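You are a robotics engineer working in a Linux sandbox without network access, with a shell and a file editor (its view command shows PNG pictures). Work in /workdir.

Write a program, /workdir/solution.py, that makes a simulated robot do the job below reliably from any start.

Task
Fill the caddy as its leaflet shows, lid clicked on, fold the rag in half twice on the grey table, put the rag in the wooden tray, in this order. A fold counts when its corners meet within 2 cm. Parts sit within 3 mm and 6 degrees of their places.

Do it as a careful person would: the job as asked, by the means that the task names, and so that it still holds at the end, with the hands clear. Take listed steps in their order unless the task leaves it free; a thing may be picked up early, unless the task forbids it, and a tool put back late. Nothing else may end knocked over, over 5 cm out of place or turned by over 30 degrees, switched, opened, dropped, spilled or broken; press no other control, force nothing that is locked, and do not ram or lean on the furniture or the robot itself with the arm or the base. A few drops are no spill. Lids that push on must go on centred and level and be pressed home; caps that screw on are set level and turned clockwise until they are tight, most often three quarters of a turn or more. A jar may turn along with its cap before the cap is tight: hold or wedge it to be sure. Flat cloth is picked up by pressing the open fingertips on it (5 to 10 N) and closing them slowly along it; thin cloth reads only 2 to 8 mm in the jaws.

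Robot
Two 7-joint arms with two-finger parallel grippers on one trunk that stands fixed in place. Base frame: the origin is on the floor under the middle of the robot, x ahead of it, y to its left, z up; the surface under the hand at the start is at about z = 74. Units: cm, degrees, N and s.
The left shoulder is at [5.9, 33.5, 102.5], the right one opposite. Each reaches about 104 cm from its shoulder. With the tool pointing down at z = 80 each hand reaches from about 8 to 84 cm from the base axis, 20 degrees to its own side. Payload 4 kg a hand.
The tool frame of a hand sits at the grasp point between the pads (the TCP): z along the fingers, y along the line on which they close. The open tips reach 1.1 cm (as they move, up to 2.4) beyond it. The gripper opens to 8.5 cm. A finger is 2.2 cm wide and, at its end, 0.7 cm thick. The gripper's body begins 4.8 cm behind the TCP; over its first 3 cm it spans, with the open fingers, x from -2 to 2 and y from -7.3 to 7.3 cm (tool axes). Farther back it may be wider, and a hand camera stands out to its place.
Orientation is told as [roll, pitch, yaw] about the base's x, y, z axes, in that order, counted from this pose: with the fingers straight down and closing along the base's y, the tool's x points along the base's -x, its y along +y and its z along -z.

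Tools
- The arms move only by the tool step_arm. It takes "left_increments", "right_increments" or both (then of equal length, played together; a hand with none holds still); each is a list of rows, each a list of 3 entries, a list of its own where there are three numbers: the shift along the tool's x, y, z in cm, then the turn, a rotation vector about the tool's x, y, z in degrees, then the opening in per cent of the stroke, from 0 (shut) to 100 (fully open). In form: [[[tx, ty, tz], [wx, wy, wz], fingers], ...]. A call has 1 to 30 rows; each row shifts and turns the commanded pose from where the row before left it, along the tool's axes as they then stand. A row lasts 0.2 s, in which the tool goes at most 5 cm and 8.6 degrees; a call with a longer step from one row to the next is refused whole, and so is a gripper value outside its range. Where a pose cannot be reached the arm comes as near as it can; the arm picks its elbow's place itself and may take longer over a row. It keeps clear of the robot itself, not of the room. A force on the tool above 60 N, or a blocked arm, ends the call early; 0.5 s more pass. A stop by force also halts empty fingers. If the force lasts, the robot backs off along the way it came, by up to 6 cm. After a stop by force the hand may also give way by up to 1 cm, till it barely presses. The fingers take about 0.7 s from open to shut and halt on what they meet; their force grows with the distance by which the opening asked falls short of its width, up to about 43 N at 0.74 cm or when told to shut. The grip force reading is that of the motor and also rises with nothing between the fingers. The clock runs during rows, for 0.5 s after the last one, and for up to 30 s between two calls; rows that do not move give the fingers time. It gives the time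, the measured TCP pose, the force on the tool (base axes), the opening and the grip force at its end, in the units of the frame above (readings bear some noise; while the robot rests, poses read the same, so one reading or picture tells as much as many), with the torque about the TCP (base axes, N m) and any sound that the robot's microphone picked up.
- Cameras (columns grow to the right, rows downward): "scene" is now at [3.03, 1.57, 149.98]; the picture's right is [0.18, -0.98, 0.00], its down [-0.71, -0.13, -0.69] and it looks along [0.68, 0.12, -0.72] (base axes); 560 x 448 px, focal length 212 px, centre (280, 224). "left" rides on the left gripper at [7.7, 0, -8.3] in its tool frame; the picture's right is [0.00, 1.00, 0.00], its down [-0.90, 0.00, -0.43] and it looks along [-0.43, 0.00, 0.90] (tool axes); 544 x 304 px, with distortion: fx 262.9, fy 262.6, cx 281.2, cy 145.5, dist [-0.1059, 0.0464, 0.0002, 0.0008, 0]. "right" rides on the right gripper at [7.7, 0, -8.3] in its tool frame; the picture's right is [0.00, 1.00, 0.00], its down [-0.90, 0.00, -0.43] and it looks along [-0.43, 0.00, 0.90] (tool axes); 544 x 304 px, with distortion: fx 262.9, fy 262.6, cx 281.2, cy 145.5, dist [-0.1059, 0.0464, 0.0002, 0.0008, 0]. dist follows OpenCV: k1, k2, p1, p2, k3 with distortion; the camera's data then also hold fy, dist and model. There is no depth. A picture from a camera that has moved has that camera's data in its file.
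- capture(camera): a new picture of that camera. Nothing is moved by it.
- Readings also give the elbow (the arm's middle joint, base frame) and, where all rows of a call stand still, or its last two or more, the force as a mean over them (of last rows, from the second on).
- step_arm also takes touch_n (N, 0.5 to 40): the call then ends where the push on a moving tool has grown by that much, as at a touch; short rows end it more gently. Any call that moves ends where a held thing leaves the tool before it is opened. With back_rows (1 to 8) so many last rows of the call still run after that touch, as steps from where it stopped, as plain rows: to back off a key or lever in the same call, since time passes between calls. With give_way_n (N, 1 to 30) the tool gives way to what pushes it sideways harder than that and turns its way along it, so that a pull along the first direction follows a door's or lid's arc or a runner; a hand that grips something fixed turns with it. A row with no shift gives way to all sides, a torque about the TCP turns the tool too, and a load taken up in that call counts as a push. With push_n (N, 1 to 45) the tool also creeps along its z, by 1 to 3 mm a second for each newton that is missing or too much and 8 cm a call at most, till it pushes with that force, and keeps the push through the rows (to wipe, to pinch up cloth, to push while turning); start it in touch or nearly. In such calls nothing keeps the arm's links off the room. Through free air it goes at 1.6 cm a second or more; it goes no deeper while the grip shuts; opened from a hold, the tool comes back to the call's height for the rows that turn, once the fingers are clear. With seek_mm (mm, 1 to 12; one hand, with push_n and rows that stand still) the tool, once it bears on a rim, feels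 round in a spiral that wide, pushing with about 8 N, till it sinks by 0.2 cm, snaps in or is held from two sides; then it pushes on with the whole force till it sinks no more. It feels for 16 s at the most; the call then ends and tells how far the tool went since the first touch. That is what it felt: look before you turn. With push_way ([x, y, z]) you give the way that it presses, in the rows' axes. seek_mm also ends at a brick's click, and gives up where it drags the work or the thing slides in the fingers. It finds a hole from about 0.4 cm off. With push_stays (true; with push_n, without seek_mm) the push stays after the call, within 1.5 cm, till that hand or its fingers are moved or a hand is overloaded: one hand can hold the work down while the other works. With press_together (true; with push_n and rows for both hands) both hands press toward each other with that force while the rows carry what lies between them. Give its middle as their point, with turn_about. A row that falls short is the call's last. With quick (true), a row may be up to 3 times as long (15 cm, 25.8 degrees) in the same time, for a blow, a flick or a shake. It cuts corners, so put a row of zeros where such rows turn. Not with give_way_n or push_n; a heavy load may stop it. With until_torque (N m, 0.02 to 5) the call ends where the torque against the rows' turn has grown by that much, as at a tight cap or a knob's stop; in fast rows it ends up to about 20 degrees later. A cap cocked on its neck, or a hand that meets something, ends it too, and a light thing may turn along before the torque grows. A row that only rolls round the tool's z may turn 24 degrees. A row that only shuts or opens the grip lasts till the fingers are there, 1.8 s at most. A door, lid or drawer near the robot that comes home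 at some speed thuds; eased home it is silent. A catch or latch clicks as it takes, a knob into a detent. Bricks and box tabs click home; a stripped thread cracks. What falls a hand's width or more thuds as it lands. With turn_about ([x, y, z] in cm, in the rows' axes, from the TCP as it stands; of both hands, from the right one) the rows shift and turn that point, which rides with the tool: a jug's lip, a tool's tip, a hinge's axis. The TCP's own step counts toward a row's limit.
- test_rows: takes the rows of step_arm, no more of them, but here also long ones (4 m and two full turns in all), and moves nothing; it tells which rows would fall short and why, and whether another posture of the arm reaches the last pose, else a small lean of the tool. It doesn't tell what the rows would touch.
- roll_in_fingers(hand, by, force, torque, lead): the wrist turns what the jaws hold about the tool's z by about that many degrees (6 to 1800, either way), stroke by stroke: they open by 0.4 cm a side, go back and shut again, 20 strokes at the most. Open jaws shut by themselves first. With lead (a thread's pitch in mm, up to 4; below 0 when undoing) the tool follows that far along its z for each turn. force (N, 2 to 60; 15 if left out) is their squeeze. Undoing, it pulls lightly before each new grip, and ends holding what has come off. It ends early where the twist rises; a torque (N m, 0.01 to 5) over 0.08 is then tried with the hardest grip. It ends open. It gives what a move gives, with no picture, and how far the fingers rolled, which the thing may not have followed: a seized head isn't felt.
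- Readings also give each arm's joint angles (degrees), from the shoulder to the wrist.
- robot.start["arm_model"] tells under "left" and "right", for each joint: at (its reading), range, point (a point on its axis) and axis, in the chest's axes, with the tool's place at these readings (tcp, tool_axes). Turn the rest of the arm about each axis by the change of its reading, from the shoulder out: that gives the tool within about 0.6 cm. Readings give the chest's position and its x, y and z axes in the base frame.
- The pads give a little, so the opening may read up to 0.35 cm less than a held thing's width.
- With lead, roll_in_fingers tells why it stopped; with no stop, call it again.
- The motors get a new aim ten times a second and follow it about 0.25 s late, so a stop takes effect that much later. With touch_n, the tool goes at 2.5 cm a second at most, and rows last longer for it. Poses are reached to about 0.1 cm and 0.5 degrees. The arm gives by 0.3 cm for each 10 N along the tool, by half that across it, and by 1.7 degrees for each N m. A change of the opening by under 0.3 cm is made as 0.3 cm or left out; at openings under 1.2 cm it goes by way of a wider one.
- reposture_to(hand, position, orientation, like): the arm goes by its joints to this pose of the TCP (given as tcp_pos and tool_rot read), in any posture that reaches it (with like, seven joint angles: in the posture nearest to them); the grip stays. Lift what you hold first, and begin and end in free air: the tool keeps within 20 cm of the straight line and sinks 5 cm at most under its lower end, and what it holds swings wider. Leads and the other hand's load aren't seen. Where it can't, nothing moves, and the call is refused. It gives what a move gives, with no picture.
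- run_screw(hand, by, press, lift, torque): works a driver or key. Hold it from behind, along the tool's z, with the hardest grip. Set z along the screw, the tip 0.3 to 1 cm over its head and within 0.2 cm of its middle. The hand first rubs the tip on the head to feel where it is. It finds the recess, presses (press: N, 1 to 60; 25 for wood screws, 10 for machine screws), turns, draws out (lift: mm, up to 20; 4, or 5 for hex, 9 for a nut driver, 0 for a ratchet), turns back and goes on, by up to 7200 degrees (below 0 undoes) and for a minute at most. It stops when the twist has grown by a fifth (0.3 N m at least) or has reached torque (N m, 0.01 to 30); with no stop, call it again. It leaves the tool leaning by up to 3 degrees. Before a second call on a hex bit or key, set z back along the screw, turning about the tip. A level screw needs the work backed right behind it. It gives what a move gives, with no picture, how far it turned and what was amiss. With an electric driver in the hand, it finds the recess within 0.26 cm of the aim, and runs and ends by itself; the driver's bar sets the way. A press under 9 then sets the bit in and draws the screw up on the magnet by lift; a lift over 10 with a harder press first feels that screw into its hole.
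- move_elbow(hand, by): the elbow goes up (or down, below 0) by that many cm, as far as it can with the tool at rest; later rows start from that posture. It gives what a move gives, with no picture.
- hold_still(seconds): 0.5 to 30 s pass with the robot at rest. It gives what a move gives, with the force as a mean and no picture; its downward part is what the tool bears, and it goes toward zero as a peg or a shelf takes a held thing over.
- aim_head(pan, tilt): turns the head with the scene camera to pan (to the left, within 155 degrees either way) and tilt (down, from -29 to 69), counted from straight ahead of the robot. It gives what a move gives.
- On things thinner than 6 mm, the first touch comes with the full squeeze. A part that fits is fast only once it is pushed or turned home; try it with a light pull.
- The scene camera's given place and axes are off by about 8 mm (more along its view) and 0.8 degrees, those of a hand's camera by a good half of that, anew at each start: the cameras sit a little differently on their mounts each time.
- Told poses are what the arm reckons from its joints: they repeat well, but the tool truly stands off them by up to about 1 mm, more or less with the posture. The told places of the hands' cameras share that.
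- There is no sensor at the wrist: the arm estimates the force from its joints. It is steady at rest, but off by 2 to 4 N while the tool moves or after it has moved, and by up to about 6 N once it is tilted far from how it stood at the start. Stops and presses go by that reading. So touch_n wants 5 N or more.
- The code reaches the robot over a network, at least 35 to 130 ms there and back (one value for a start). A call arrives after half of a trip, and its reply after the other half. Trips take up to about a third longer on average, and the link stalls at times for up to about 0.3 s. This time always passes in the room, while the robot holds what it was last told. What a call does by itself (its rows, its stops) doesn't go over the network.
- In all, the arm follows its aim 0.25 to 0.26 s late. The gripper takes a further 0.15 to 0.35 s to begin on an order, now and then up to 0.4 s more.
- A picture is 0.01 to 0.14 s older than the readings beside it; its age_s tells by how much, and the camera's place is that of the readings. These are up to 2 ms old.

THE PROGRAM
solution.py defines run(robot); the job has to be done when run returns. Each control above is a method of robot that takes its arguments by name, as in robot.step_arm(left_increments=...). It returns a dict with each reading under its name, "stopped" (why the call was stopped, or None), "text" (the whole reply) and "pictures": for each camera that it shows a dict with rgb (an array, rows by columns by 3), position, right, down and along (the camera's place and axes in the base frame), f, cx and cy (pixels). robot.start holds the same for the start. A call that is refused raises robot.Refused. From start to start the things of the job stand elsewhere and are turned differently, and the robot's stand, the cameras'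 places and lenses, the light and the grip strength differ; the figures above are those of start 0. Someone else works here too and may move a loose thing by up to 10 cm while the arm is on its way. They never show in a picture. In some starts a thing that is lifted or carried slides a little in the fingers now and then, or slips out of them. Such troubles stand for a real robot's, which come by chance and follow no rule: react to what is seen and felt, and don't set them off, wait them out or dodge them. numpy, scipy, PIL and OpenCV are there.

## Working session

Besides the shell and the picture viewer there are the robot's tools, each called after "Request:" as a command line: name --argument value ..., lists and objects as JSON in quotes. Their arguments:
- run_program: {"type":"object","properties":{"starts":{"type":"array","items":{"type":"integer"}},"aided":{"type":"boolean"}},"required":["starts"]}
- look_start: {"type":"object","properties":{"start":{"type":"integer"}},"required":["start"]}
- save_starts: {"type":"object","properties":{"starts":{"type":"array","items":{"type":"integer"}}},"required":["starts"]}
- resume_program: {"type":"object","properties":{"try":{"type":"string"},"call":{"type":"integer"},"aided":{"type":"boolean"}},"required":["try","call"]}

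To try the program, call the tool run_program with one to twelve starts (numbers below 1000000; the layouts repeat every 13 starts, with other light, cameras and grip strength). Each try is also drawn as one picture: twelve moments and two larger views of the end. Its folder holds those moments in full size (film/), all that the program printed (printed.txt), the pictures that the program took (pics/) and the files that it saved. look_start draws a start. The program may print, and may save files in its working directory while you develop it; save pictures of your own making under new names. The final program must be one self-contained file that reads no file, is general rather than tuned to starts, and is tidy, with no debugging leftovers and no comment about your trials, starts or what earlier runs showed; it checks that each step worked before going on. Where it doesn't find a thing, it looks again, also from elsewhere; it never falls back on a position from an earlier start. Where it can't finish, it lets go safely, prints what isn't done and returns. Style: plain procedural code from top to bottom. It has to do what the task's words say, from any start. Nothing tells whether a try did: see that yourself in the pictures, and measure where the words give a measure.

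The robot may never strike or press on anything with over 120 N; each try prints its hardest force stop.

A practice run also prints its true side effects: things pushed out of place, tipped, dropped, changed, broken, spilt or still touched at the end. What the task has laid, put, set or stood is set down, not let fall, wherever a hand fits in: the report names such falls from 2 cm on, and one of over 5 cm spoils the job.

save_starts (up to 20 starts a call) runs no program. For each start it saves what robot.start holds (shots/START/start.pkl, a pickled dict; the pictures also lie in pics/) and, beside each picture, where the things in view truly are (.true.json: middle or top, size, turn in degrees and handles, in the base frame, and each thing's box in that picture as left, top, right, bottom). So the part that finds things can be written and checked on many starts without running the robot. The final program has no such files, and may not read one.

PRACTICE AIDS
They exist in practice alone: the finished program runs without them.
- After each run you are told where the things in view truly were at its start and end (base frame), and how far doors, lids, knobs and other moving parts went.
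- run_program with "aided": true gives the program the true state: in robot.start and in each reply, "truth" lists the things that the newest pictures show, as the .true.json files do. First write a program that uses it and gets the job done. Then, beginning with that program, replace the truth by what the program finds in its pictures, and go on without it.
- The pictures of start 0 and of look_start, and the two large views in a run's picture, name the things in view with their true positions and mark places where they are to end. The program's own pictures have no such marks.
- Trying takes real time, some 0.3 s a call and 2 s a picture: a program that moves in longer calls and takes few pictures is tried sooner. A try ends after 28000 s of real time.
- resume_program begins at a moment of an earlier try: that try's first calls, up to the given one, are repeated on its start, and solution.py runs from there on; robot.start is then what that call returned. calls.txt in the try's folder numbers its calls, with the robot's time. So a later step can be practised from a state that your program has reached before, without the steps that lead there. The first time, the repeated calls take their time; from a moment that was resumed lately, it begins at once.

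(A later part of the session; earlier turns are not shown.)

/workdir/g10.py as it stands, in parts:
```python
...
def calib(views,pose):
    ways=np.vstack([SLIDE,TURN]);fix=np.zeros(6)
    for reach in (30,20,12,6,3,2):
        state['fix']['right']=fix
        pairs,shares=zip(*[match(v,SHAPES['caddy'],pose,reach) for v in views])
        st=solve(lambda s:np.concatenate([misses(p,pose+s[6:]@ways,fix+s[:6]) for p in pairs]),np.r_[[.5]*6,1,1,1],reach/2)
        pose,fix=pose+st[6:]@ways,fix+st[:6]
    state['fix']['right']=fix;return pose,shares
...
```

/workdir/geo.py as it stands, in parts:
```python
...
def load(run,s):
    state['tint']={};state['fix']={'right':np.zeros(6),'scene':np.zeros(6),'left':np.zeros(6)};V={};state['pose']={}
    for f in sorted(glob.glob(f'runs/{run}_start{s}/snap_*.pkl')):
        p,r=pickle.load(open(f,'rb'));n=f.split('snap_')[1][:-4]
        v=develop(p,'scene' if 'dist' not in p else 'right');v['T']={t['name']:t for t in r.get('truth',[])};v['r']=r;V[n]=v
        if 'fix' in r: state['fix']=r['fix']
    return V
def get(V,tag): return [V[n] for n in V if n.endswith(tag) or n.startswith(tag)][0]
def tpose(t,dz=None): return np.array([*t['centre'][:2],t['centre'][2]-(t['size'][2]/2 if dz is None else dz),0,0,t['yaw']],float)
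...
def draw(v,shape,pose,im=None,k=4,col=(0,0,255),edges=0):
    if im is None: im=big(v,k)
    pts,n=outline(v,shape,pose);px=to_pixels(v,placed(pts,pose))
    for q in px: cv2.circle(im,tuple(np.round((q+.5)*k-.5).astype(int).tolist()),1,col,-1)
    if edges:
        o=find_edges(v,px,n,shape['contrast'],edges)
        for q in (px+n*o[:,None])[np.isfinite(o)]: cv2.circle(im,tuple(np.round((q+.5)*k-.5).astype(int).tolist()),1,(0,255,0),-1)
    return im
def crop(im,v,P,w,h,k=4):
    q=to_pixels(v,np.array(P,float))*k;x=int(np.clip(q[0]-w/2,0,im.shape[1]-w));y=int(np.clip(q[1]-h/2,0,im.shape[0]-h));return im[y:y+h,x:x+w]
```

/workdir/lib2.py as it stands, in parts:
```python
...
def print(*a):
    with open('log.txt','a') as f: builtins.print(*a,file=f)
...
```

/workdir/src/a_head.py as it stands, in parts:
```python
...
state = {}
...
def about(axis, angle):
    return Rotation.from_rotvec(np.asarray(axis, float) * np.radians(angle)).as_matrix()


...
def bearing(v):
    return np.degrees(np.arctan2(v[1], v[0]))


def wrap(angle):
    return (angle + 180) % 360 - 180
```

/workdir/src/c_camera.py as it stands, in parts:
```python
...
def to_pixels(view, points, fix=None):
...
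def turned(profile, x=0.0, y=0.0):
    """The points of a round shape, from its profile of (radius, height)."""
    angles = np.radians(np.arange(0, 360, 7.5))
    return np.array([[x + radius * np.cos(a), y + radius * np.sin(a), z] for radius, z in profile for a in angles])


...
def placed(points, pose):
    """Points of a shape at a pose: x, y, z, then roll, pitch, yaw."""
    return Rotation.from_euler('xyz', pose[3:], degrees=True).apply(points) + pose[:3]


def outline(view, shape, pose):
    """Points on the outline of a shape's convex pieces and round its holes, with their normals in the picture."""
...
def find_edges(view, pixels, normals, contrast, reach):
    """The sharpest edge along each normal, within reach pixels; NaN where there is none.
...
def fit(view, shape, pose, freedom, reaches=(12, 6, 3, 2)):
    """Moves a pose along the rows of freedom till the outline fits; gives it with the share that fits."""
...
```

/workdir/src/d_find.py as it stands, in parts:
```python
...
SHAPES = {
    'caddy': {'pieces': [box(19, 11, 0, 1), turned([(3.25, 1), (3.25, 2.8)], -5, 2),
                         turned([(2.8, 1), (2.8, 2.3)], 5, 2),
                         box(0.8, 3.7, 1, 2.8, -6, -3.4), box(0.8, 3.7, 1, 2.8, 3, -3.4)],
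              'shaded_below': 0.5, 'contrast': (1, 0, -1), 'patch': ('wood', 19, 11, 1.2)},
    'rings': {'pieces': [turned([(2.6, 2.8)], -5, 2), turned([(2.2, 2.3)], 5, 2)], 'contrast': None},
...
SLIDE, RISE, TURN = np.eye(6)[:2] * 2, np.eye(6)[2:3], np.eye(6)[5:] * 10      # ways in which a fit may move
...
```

```bash
cd /workdir && rm -f v/a.png; cat > g12.py <<'E'
from geo import *
exec(open('g10.py').read().split('for run,s')[0].split('import *')[1])
rows=[]
for run,s in (('029',1),('029',5),('031',40)):
    V=load(run,s);vs=[V[n] for n in list(V)[:6] if 'cal' in n or 'wide' in n or 'survey' in n];t=tpose(vs[0]['T']['paste caddy'])
    p,sh=calib(vs,t)
    print(list(V))
    for n,v in V.items():
        t=v['T'].get('round brush')
        if t and v['camera']=='right':
            px=to_pixels(v,np.array(t['centre']))
            if np.linalg.norm(v['position']-t['centre'])<25 and abs(px[0]-280)<40 and len(rows)<9:
                print(n,t['centre'],t['size'],t['yaw'],t['tilt'],bearing(v['axes'][0])+90)
                rows.append(crop(draw(v,SHAPES['brush'],tpose(t),k=3),v,t['centre'],210,900,3))
cv2.imwrite('v/a.png',np.hstack(rows))
E
python3 g12.py
```

```text
['01_scene', '02_wide0', '03_cal90', '04_cal180', '05_cal270', '06_over_jar', '07_near_jar', '08_held_jar', '09_above_jar', '10_low_jar', '11_done_jar', '12_over_lid', '13_near_lid', '14_held_lid', '15_above_lid', '16_low_lid', '17_done_lid', '18_over_per', '19_near_per', '20_held_per', '21_above_per', '22_low_per', '23_done_per', '24_over_ush', '25_near_ush', '26_held_ush', '27_above_ush', '28_low_ush', '29_done_ush']
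15_above_lid [59.5, -38.5, 75.9] [15.0, 1.4, 1.4] -86.0 15 -0.017188733338258544
16_low_lid [59.5, -38.5, 75.9] [15.0, 1.4, 1.4] -86.0 15 -0.045836613831994555
25_near_ush [59.5, -38.5, 75.9] [15.0, 1.4, 1.4] -86.0 15 93.71536335902088
26_held_ush [59.4, -38.5, 84.9] [15.0, 1.4, 1.4] -86.0 15 93.69821044774544
27_above_ush [49.8, -32.8, 84.8] [15.0, 1.4, 1.4] 108.0 15 -72.16299301191319
28_low_ush [49.8, -32.8, 78.6] [15.0, 1.4, 1.4] 108.0 15 -72.59607181780868
['01_scene', '02_wide0', '03_cal90', '04_cal180', '05_cal270', '06_over_jar', '07_near_jar', '08_held_jar', '09_above_jar', '10_low_jar', '11_done_jar', '12_over_lid', '13_near_lid', '14_held_lid', '15_above_lid', '16_low_lid', '17_done_lid', '18_over_per', '19_near_per', '20_held_per', '21_above_per', '22_low_per', '23_done_per', '24_over_ush', '25_near_ush', '26_held_ush', '27_above_ush', '28_low_ush', '29_done_ush']
07_near_jar [56.3, -37.5, 75.9] [15.0, 1.4, 1.4] -87.0 15 210.18550003933996
08_held_jar [56.3, -37.5, 75.9] [15.0, 1.4, 1.4] -87.0 15 210.14713985753667
15_above_lid [56.3, -37.5, 75.9] [15.0, 1.4, 1.4] -87.0 15 19.58908004359735
['01_run', '02_survey', '03_survey', '04_calibrate', '05_calibrate', '06_calibrate', '07_survey', '08_survey', '09_read_label', '10_hover_over', '11_survey', '12_survey', '13_survey', '14_survey', '15_survey', '16_read_label', '17_read_label', '18_hover_over', '19_line_up', '20_is_in_place', '21_read_label', '22_read_label', '23_hover_over', '24_line_up', '25_is_in_place', '26_hover_over', '27_line_up', '28_is_in_place', '29_hover_over', '30_survey', '31_survey', '32_hover_over', '33_survey', '34_survey', '35_hover_over', '36_survey', '37_survey', '38_hover_over', '39_line_up', '40_line_up', '41_is_in_place', '42_hover_over', '43_survey', '44_survey', '45_hover_over', '46_line_up',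 '47_line_up', '48_is_in_place', '49_hover_over', '50_survey', '51_survey', '52_hover_over', '53_line_up', '54_is_in_place', '55_hover_over', '56_survey', '57_survey', '58_hover_over', '59_line_up', '60_is_in_place', '61_hover_over', '62_survey', '63_survey', '64_hover_over', '65_survey', '66_survey', '67_hover_over', '68_survey', '69_survey', '70_hover_over', '71_survey', '72_survey', '73_hover_over', '74_survey', '75_survey', '76_run']
```

View /workdir/v/a.png

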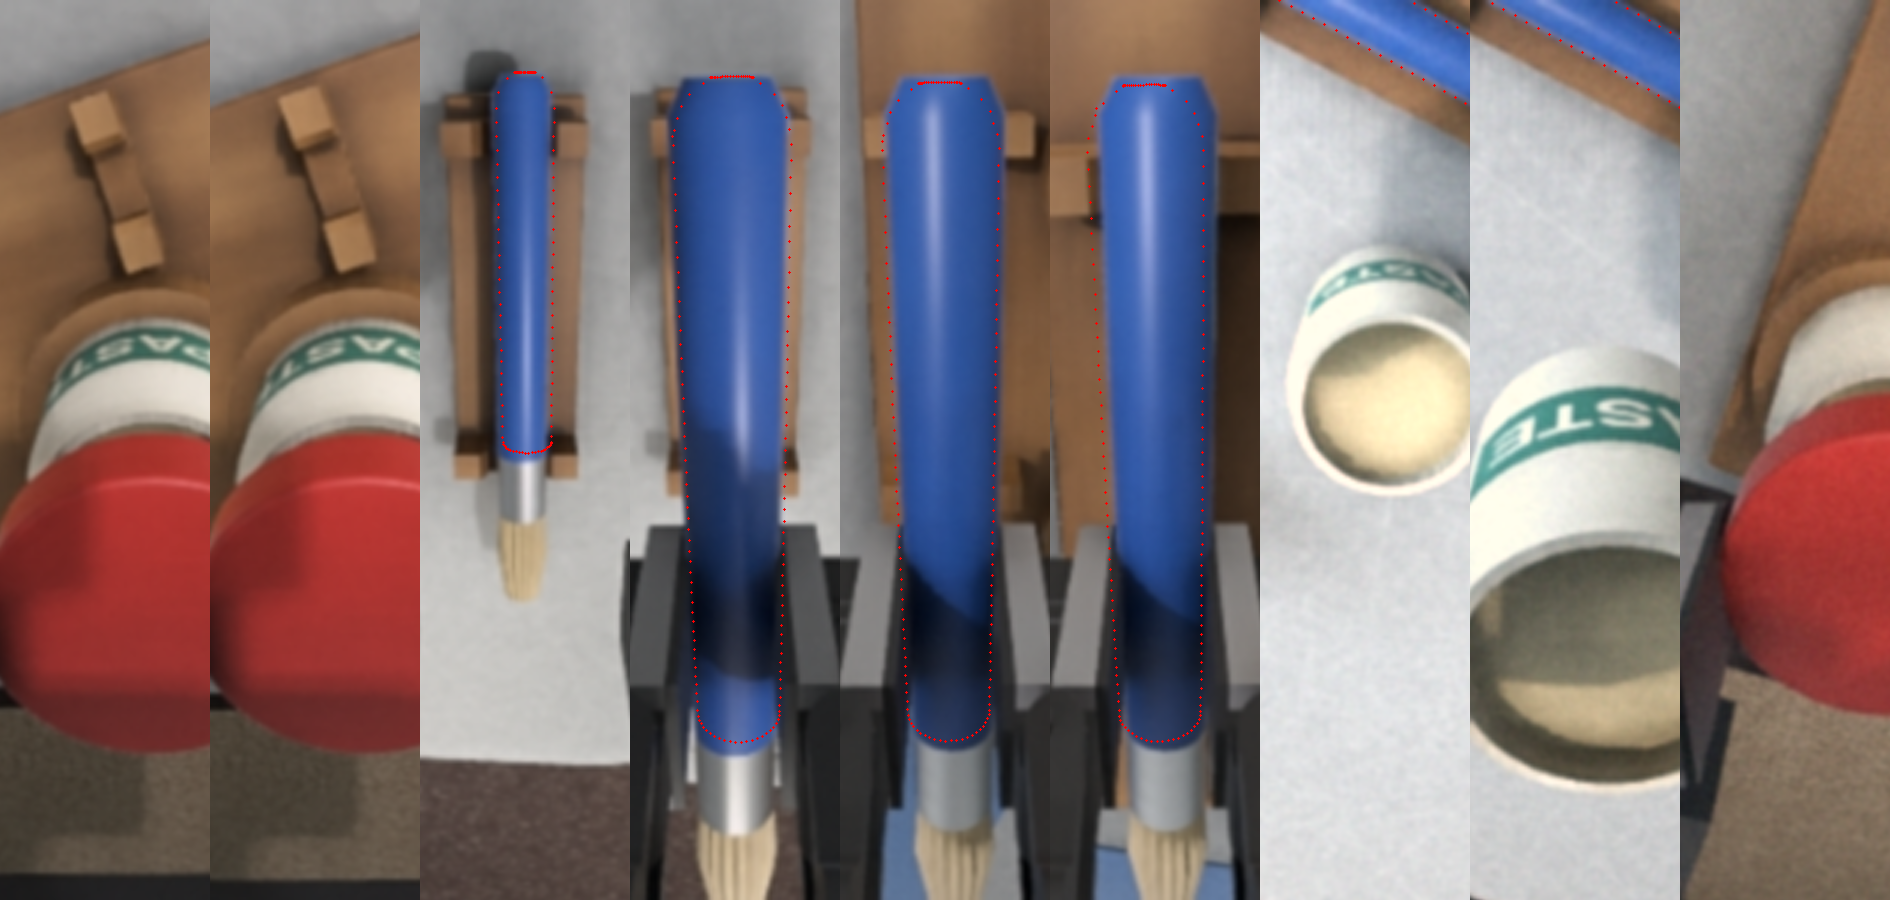

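```bash
cd /workdir && cat > g13.py <<'E'
from geo import *
from scipy.optimize import minimize
exec(open('g10.py').read().split('for run,s')[0].split('import *')[1])
D=[]
for run,s in (('029',1),('029',5),('029',0),('029',2),('031',40)):
    V=load(run,s);vs=[V[n] for n in list(V)[:6] if 'cal' in n or 'wide' in n or 'survey' in n];t=tpose(vs[0]['T']['paste caddy'])
    p,sh=calib(vs,t);f=state['fix']['right'].copy()
    for n,v in V.items():
        t=v['T'].get('round brush')
        if t and v['camera']=='right':
            px=to_pixels(v,np.array(t['centre']))
            side=wrap(bearing(v['axes'][0])+90-t['yaw'])
            if np.linalg.norm(v['position']-t['centre'])<25 and abs(px[0]-280)<40 and min(abs(side),180-abs(side))<5:
                D.append((v,f,tpose(t),run+':'+str(s)+':'+n,side))
print([(d[3],round(d[4])) for d in D])
def mk(r0,a,la,b,lb,r1):
    body=turned([(r0,a),(.7,a+la),(.7,1.5)])[:,::-1]
    front=turned([(.7,b-lb),(r1,b)])[:,::-1]
    arc=turned([(r1,b)])[:,::-1]
    return {'pieces':[np.vstack([body,front[front[:,2]>-.01]])+.7*Z],'holes':[arc[arc[:,2]>.25]+.7*Z],'contrast':(-1,0,1)}
def cost(d):
    sh=mk(*d);c=[]
    for v,f,p,_,_ in D[:14]:
        state['fix']['right']=f
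        q,_=fit(v,sh,p,np.eye(6)[[0,1]]*.05,(4,))
        pts,nr=outline(v,sh,q);px=to_pixels(v,placed(pts,q));o=find_edges(v,px,nr,sh['contrast'],5)
        c+=list(np.minimum(np.nan_to_num(o,nan=9)**2,6))+[((q-p)[:2]**2).sum()*3000]
    return np.mean(c)
d0=np.array([.5,-7.5,.5,2.6,.3,.55])
r=minimize(cost,d0,method='Nelder-Mead',options=dict(initial_simplex=np.vstack([d0,d0+.08*np.eye(6)]),xatol=.005,fatol=.002,maxfev=200));print(r.x,r.fun,cost(d0))
sh=mk(*r.x);rows=[]
for v,f,p,n,side in D[:14]:
    state['fix']['right']=f
    q,s=fit(v,sh,p+[.2,.1,.1,0,0,0],np.vstack([SLIDE,RISE,TURN]))
    q2,s2=fit(v,sh,p+[.2,.1,0,0,0,0],np.vstack([SLIDE,TURN]))
    print(n,round(side),about(Z,-p[5])@(q-p)[:3],(q-p)[5].round(1),round(s,2),about(Z,-p[5])@(q2-p)[:3])
    if len(rows)<9: rows.append(crop(draw(v,sh,q,k=3),v,p[:3],210,900,3))
cv2.imwrite('v/a.png',np.hstack(rows))
E
rm -f v/a.png; time python3 g13.py
```

```text
[('029:1:25_near_ush', 180), ('029:1:26_held_ush', 180), ('029:1:27_above_ush', 180), ('029:1:28_low_ush', 179), ('029:5:25_near_ush', 0), ('029:5:26_held_ush', 0), ('029:5:27_above_ush', -1), ('029:5:28_low_ush', 0)]
[ 0.56 -7.55  0.47  2.53  0.27  0.71] 1.9108361427603104 2.465893317888573
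029:1:25_near_ush 180 [ 0.19 -0.12 -0.1 ] -0.4 0.84 [ 0.17 -0.12  0.  ]
029:1:26_held_ush 180 [ 0.12 -0.06  0.04] -0.1 0.72 [ 0.13 -0.05  0.  ]
029:1:27_above_ush 180 [0.04 0.05 0.03] -0.1 0.74 [0.04 0.05 0.  ]
029:1:28_low_ush 179 [0.01 0.1  0.05] -0.5 0.77 [0.02 0.1  0.  ]
029:5:25_near_ush 0 [-0.08 -0.04 -0.23] 0.2 0.94 [ 0.01 -0.04  0.  ]
029:5:26_held_ush 0 [-0.16  0.07 -0.01] -1.0 0.52 [-0.16  0.06  0.  ]
029:5:27_above_ush -1 [-0.15 -0.11  0.08] -0.5 0.8 [-0.2  -0.11  0.  ]
029:5:28_low_ush 0 [-0.12 -0.1   0.1 ] -0.0 0.77 [-0.18 -0.11  0.  ]
real	0m19.522s
user	0m18.739s
sys	0m0.268s
```

View /workdir/v/a.png

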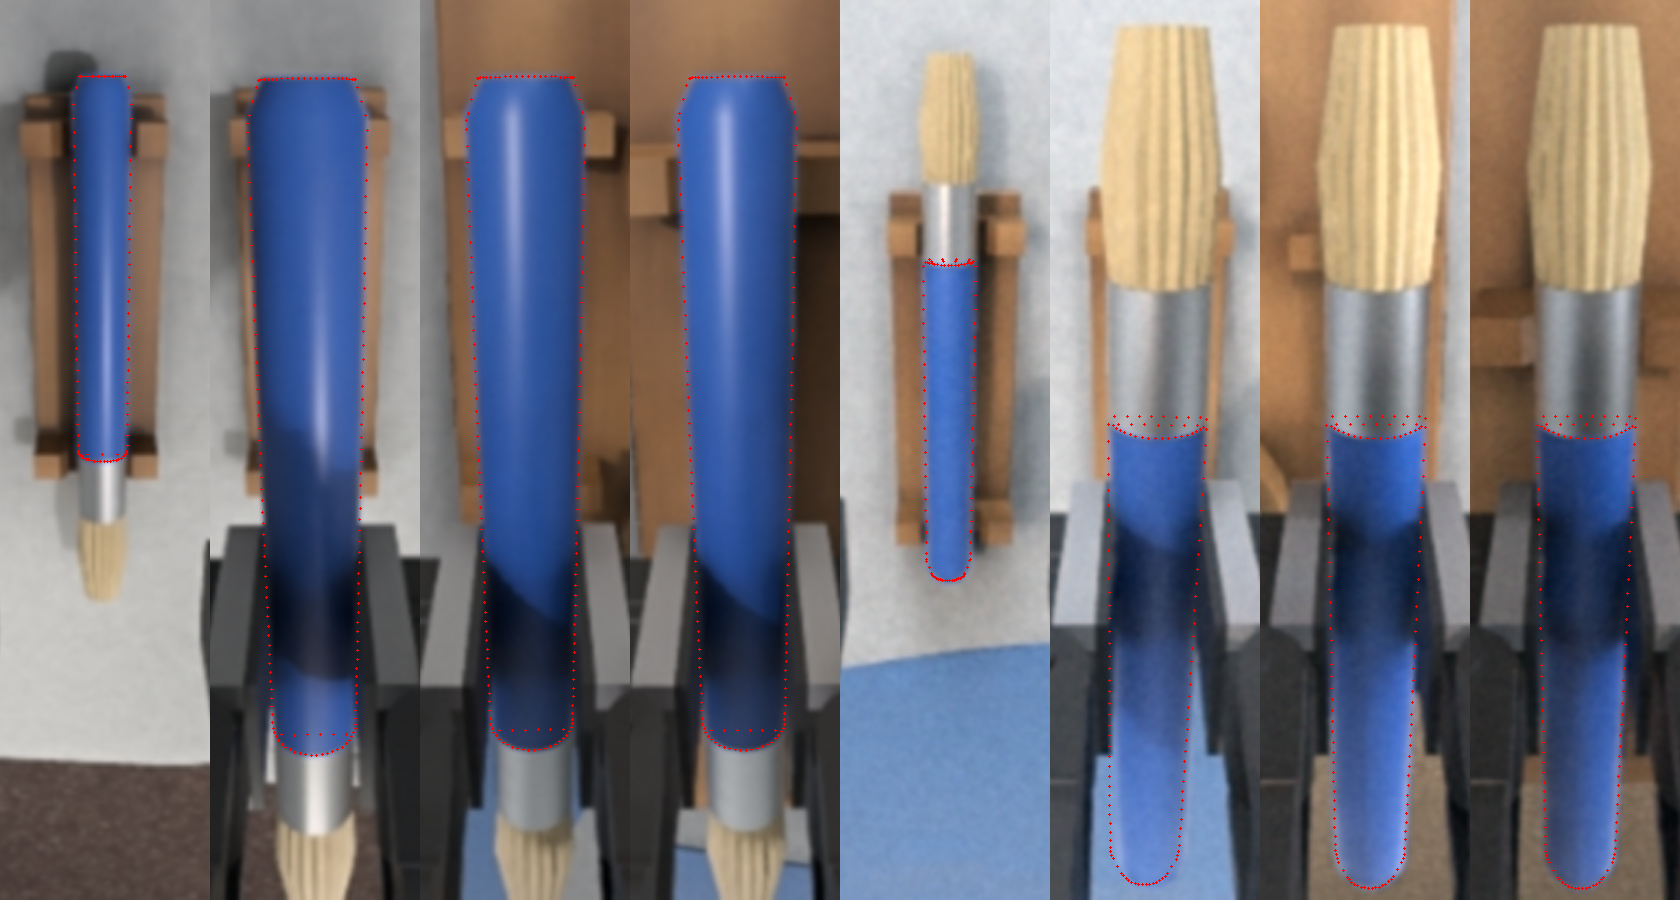

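```bash
cd /workdir && grep -hE '^= (touch|SEEK|press|check|END)' runs/031_start40/log.txt runs/030_start*/log.txt | cut -c1-200; cat runs/031_start47/printed.txt | head -30; grep -n -B6 -A3 '^!!' runs/031_start47/log.txt | head -40 | cut -c1-260
```

```text
= touch jar [ 0.06 -0.02  0.18] [2.1, -0.1, -0.4] False
= check jar [ 0.03 -0.14 -0.11] -0.1
= touch lid [0.01 0.   0.29] [-0.7, 0.0, 0.2] False
= press 25 [ 0.1  -0.03 -0.04] True
= check lid [-0.07 -0.03  0.14] 0.1
= touch damper [0.01 0.02 0.17] [0.8, 0.8, -0.9] True
= check damper [-0.45  0.09 -1.  ] -0.0
= touch damper [0.02 0.06 0.6 ] [0.3, -0.6, -0.4] True
= SEEK damper [ 0.34 -0.26  0.59] elbow: [28.41, -20.2, 135.7]
= touch damper [0.11 0.03 0.52] [0.3, 0.1, 0.2] True
= SEEK damper [ 0.55 -0.27  0.52] ow: [28.59, -21.11, 135.91]
= check damper [-0.26  0.15 -1.  ] -0.3
= touch damper [ 0.09 -0.    0.59] [0.3, -0.7, 0.5] True
= SEEK damper [ 0.61 -0.28  0.58] ow: [28.79, -18.63, 134.8]
= touch damper [ 0.1  -0.01  0.55] [0.3, 0.8, 0.3] True
= SEEK damper [ 0.64 -0.11  0.51] bow: [28.89, -19.0, 134.91]
= check damper [-0.28  0.14 -1.  ] 3.4
= touch damper [-0.01 -0.    0.59] [-0.8, -0.3, 0.3] True
= SEEK damper [-0.11 -0.56  0.55]  15.7]
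= check damper [-0.32  0.13 -1.  ] -0.2
= touch damper [0.03 0.01 0.5 ] [0.0, 1.3, 0.6] True
= SEEK damper [-0.21 -0.51  0.47] ight_elbow: [29.21, -15.82, 133.09]
= check damper [-0.43  0.1  -1.  ] 0.9
= END jar [ 0.1  -0.04 -0.  ] 2.0 lid [ 0.1  -0.04 -0.  ] damper [-0.05  0.12 -0.  ] brush [-5.29 -8.97 -0.7 ] 172.0
Trying again: stopped in row 5 (right hand): it sank and bears again, or is held from two sides; the commanded pose is now the measured one
Trying again: stopped in row 5 (right hand): it sank and bears again, or is held from two sides; the commanded pose is now the measured one
Trying again: stopped in row 5 (right hand): it sank and bears again, or is held from two sides; the commanded pose is now the measured one
41-= fit 10 jar held 0.83 err [0.06 0.01 0.14] -1.4 slip [0.05 0.08 0.12]
42-= fit 10 caddy  0.52 err [-0.18 -0.12  0.  ] -0.6
43-  t=78.0  | r [44.39 -38.79 88.12] [0.3 -8.1 41.5] F[-4.1 4.4 -2.1] w4.96 J[27 28 57 118 -42 51 -84]  
44-  t=79.2  | r [44.3 -38.95 82.55] [-0.2 -7.9 41.6] F[-1.3 3.6 -1.5] w4.96 J[21 34 49 122 -52 43 -75]  
45-  t=80.6 {'touch_n': 6} | r [44.3 -38.89 82.04] [-0.2 -8.0 41.6] F[-1.8 2.6 -0.4] w4.96 J[20 35 48 122 -53 42 -74] stopped in row 4 (right hand): the force on the tool changed by as much as was asked; the commanded pose now lies on the row's line, as far al
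46-= touch jar [-0.11 -0.03  1.77] [-1.8, 2.6, -0.4] False
47:!!  t=86.8 {'push_n': 10 'seek_mm': 5 'push_way': [0.13917310096006544 0.0 0.9902680687415703]} | r [44.01 -39.18 80.44] [0.0 -7.9 41.5] F[-4.0 2.4 0.4] w4.96 J[18 36 46 123 -56 40 -70] stopped in row 5 (right hand): it sank and bears again, or is held from
48:!! again jar stopped in row 5 (right hand): it sank and bears again, or is held from two sides; the commanded pose is now the measured one
49-  t=88.1  | r [44.07 -39.21 83.48] [0.0 -8.0 41.6] F[-3.3 2.8 -3.7] w4.93 J[21 33 50 121 -50 44 -76]  
50-  t=92.1  | r [72.27 -24.12 83.39] [0.3 -8.1 54.9] F[0.1 0.7 -2.0] w4.93 J[22 61 44 57 -47 72 -107]  
51-  t=95.0 {'touch_n': 6} | r [72.47 -24.16 79.98] [-0.1 -7.8 55.0] F[-1.1 0.0 0.1] w4.93 J[22 63 43 58 -48 69 -106] stopped in row 11 (right hand): the force on the tool changed by as much as was asked; the commanded pose now lies on the row's line, as far a
--
65-= fit 12 jar held 0.83 err [0.04 0.05 0.11] -6.6 slip [0.02 0.03 0.08]
66-= fit 12 caddy  0.52 err [-0.17 -0.18  0.  ] 0.3
67-  t=115.9  | r [44.21 -39.32 88.04] [0.4 -8.0 41.6] F[-1.7 2.3 -0.1] w4.87 J[24 28 54 118 -40 50 -84]  
68-  t=117.1  | r [44.34 -39.24 82.76] [-0.3 -7.9 41.1] F[-3.0 2.4 -1.1] w4.87 J[19 33 48 122 -50 42 -76]  
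69-  t=118.5 {'touch_n': 6} | r [44.38 -39.28 82.07] [-0.3 -7.9 41.2] F[-2.7 1.3 1.8] w4.87 J[19 34 46 122 -51 41 -75] stopped in row 4 (right hand): the force on the tool changed by as much as was asked; the commanded pose now lies on the row's line, as far a
70-= touch jar [ 0.09 -0.04  1.72] [-2.7, 1.3, 1.8] False
71:!!  t=124.5 {'push_n': 10 'seek_mm': 5 'push_way': [0.1391731009600654 0.0 0.9902680687415701]} | r [44.03 -39.15 80.47] [0.1 -8.2 41.1] F[-2.5 1.8 -0.2] w4.87 J[16 36 44 123 -55 39 -72] stopped in row 5 (right hand): it sank and bears again, or is held fro
72:!! again jar stopped in row 5 (right hand): it sank and bears again, or is held from two sides; the commanded pose is now the measured one
73-  t=125.7  | r [44.05 -39.2 83.46] [0.1 -8.2 41.0] F[-2.3 1.9 -3.9] w4.87 J[19 32 48 122 -48 43 -78]  
74-  t=129.9  | r [72.41 -24.17 83.55] [0.0 -8.3 54.9] F[-1.8 3.5 -0.6] w4.87 J[21 60 42 57 -46 72 -108]  
75-  t=133.1 {'touch_n': 6} | r [72.44 -24.15 79.49] [-0.2 -7.9 55.0] F[0.5 2.4 0.9] w4.87 J[21 63 41 59 -47 68 -106] stopped in row 12 (right hand): the force on the tool changed by as much as was asked; the commanded pose now lies on the row's line, as far a
--
89-= fit 14 jar held 0.85 err [0.16 0.05 0.15] -6.7 slip [-0.02 -0.    0.06]
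90-= fit 14 caddy  0.52 err [-0.16 -0.23  0.  ] 0.1
91-  t=155.0  | r [44.28 -39.12 87.9] [0.1 -8.0 40.9] F[-2.4 1.8 -3.2] w4.87 J[24 27 52 118 -40 48 -86]  
92-  t=156.4  | r [44.39 -39.07 82.68] [0.1 -8.0 41.4] F[-1.3 2.0 -0.3] w4.87 J[18 33 46 121 -49 42 -77]  
93-  t=157.8 {'touch_n': 6} | r [44.34 -39.19 82.13] [0.1 -8.0 41.4] F[-2.8 2.0 0.9] w4.87 J[17 34 45 121 -50 41 -76] stopped in row 4 (right hand): the force on the tool changed by as much as was asked; the commanded pose now lies on the row's line, as far al
94-= touch jar [ 0.   -0.1   1.81] [-2.8, 2.0, 0.9] False
95:!!  t=163.9 {'push_n': 10 'seek_mm': 5 'push_way': [0.1391731009600654 0.0 0.9902680687415701]} | r [44.05 -39.04 80.52] [0.1 -7.8 41.4] F[-1.9 1.0 2.4] w4.87 J[16 35 42 123 -53 38 -74] stopped in row 5 (right hand): it sank and bears again, or is held from
96:!! again jar stopped in row 5 (right hand): it sank and bears again, or is held from two sides; the commanded pose is now the measured one
97-  t=165.1  | r [44.07 -39.04 83.53] [0.1 -7.9 41.4] F[-1.1 3.3 -3.8] w4.87 J[19 32 46 121 -47 42 -79]  
98:!!  t=167.2  | r [57.58 -31.98 83.42] [0.1 -7.4 47.8] F[-2.2 1.6 -0.5] w4.12 J[24 44 44 96 -45 54 -94] stopped in row 9 (right hand): the held thing left the tool; the commanded pose is now the measured one ['stopped in row 9 (right hand): the held thing le
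99:!! GAVE UP stopped in row 9 (right hand): the held thing left the tool; the commanded pose is now the measured one
100-  picture 15 run
101-= END jar [  3.89 -14.18  -1.5 ] 1.0 lid [ 15.41 -41.39  -6.1 ] damper [  5.78 -14.59  -1.  ] brush [ -2.02 -14.77  -0.7 ] 175.0
```

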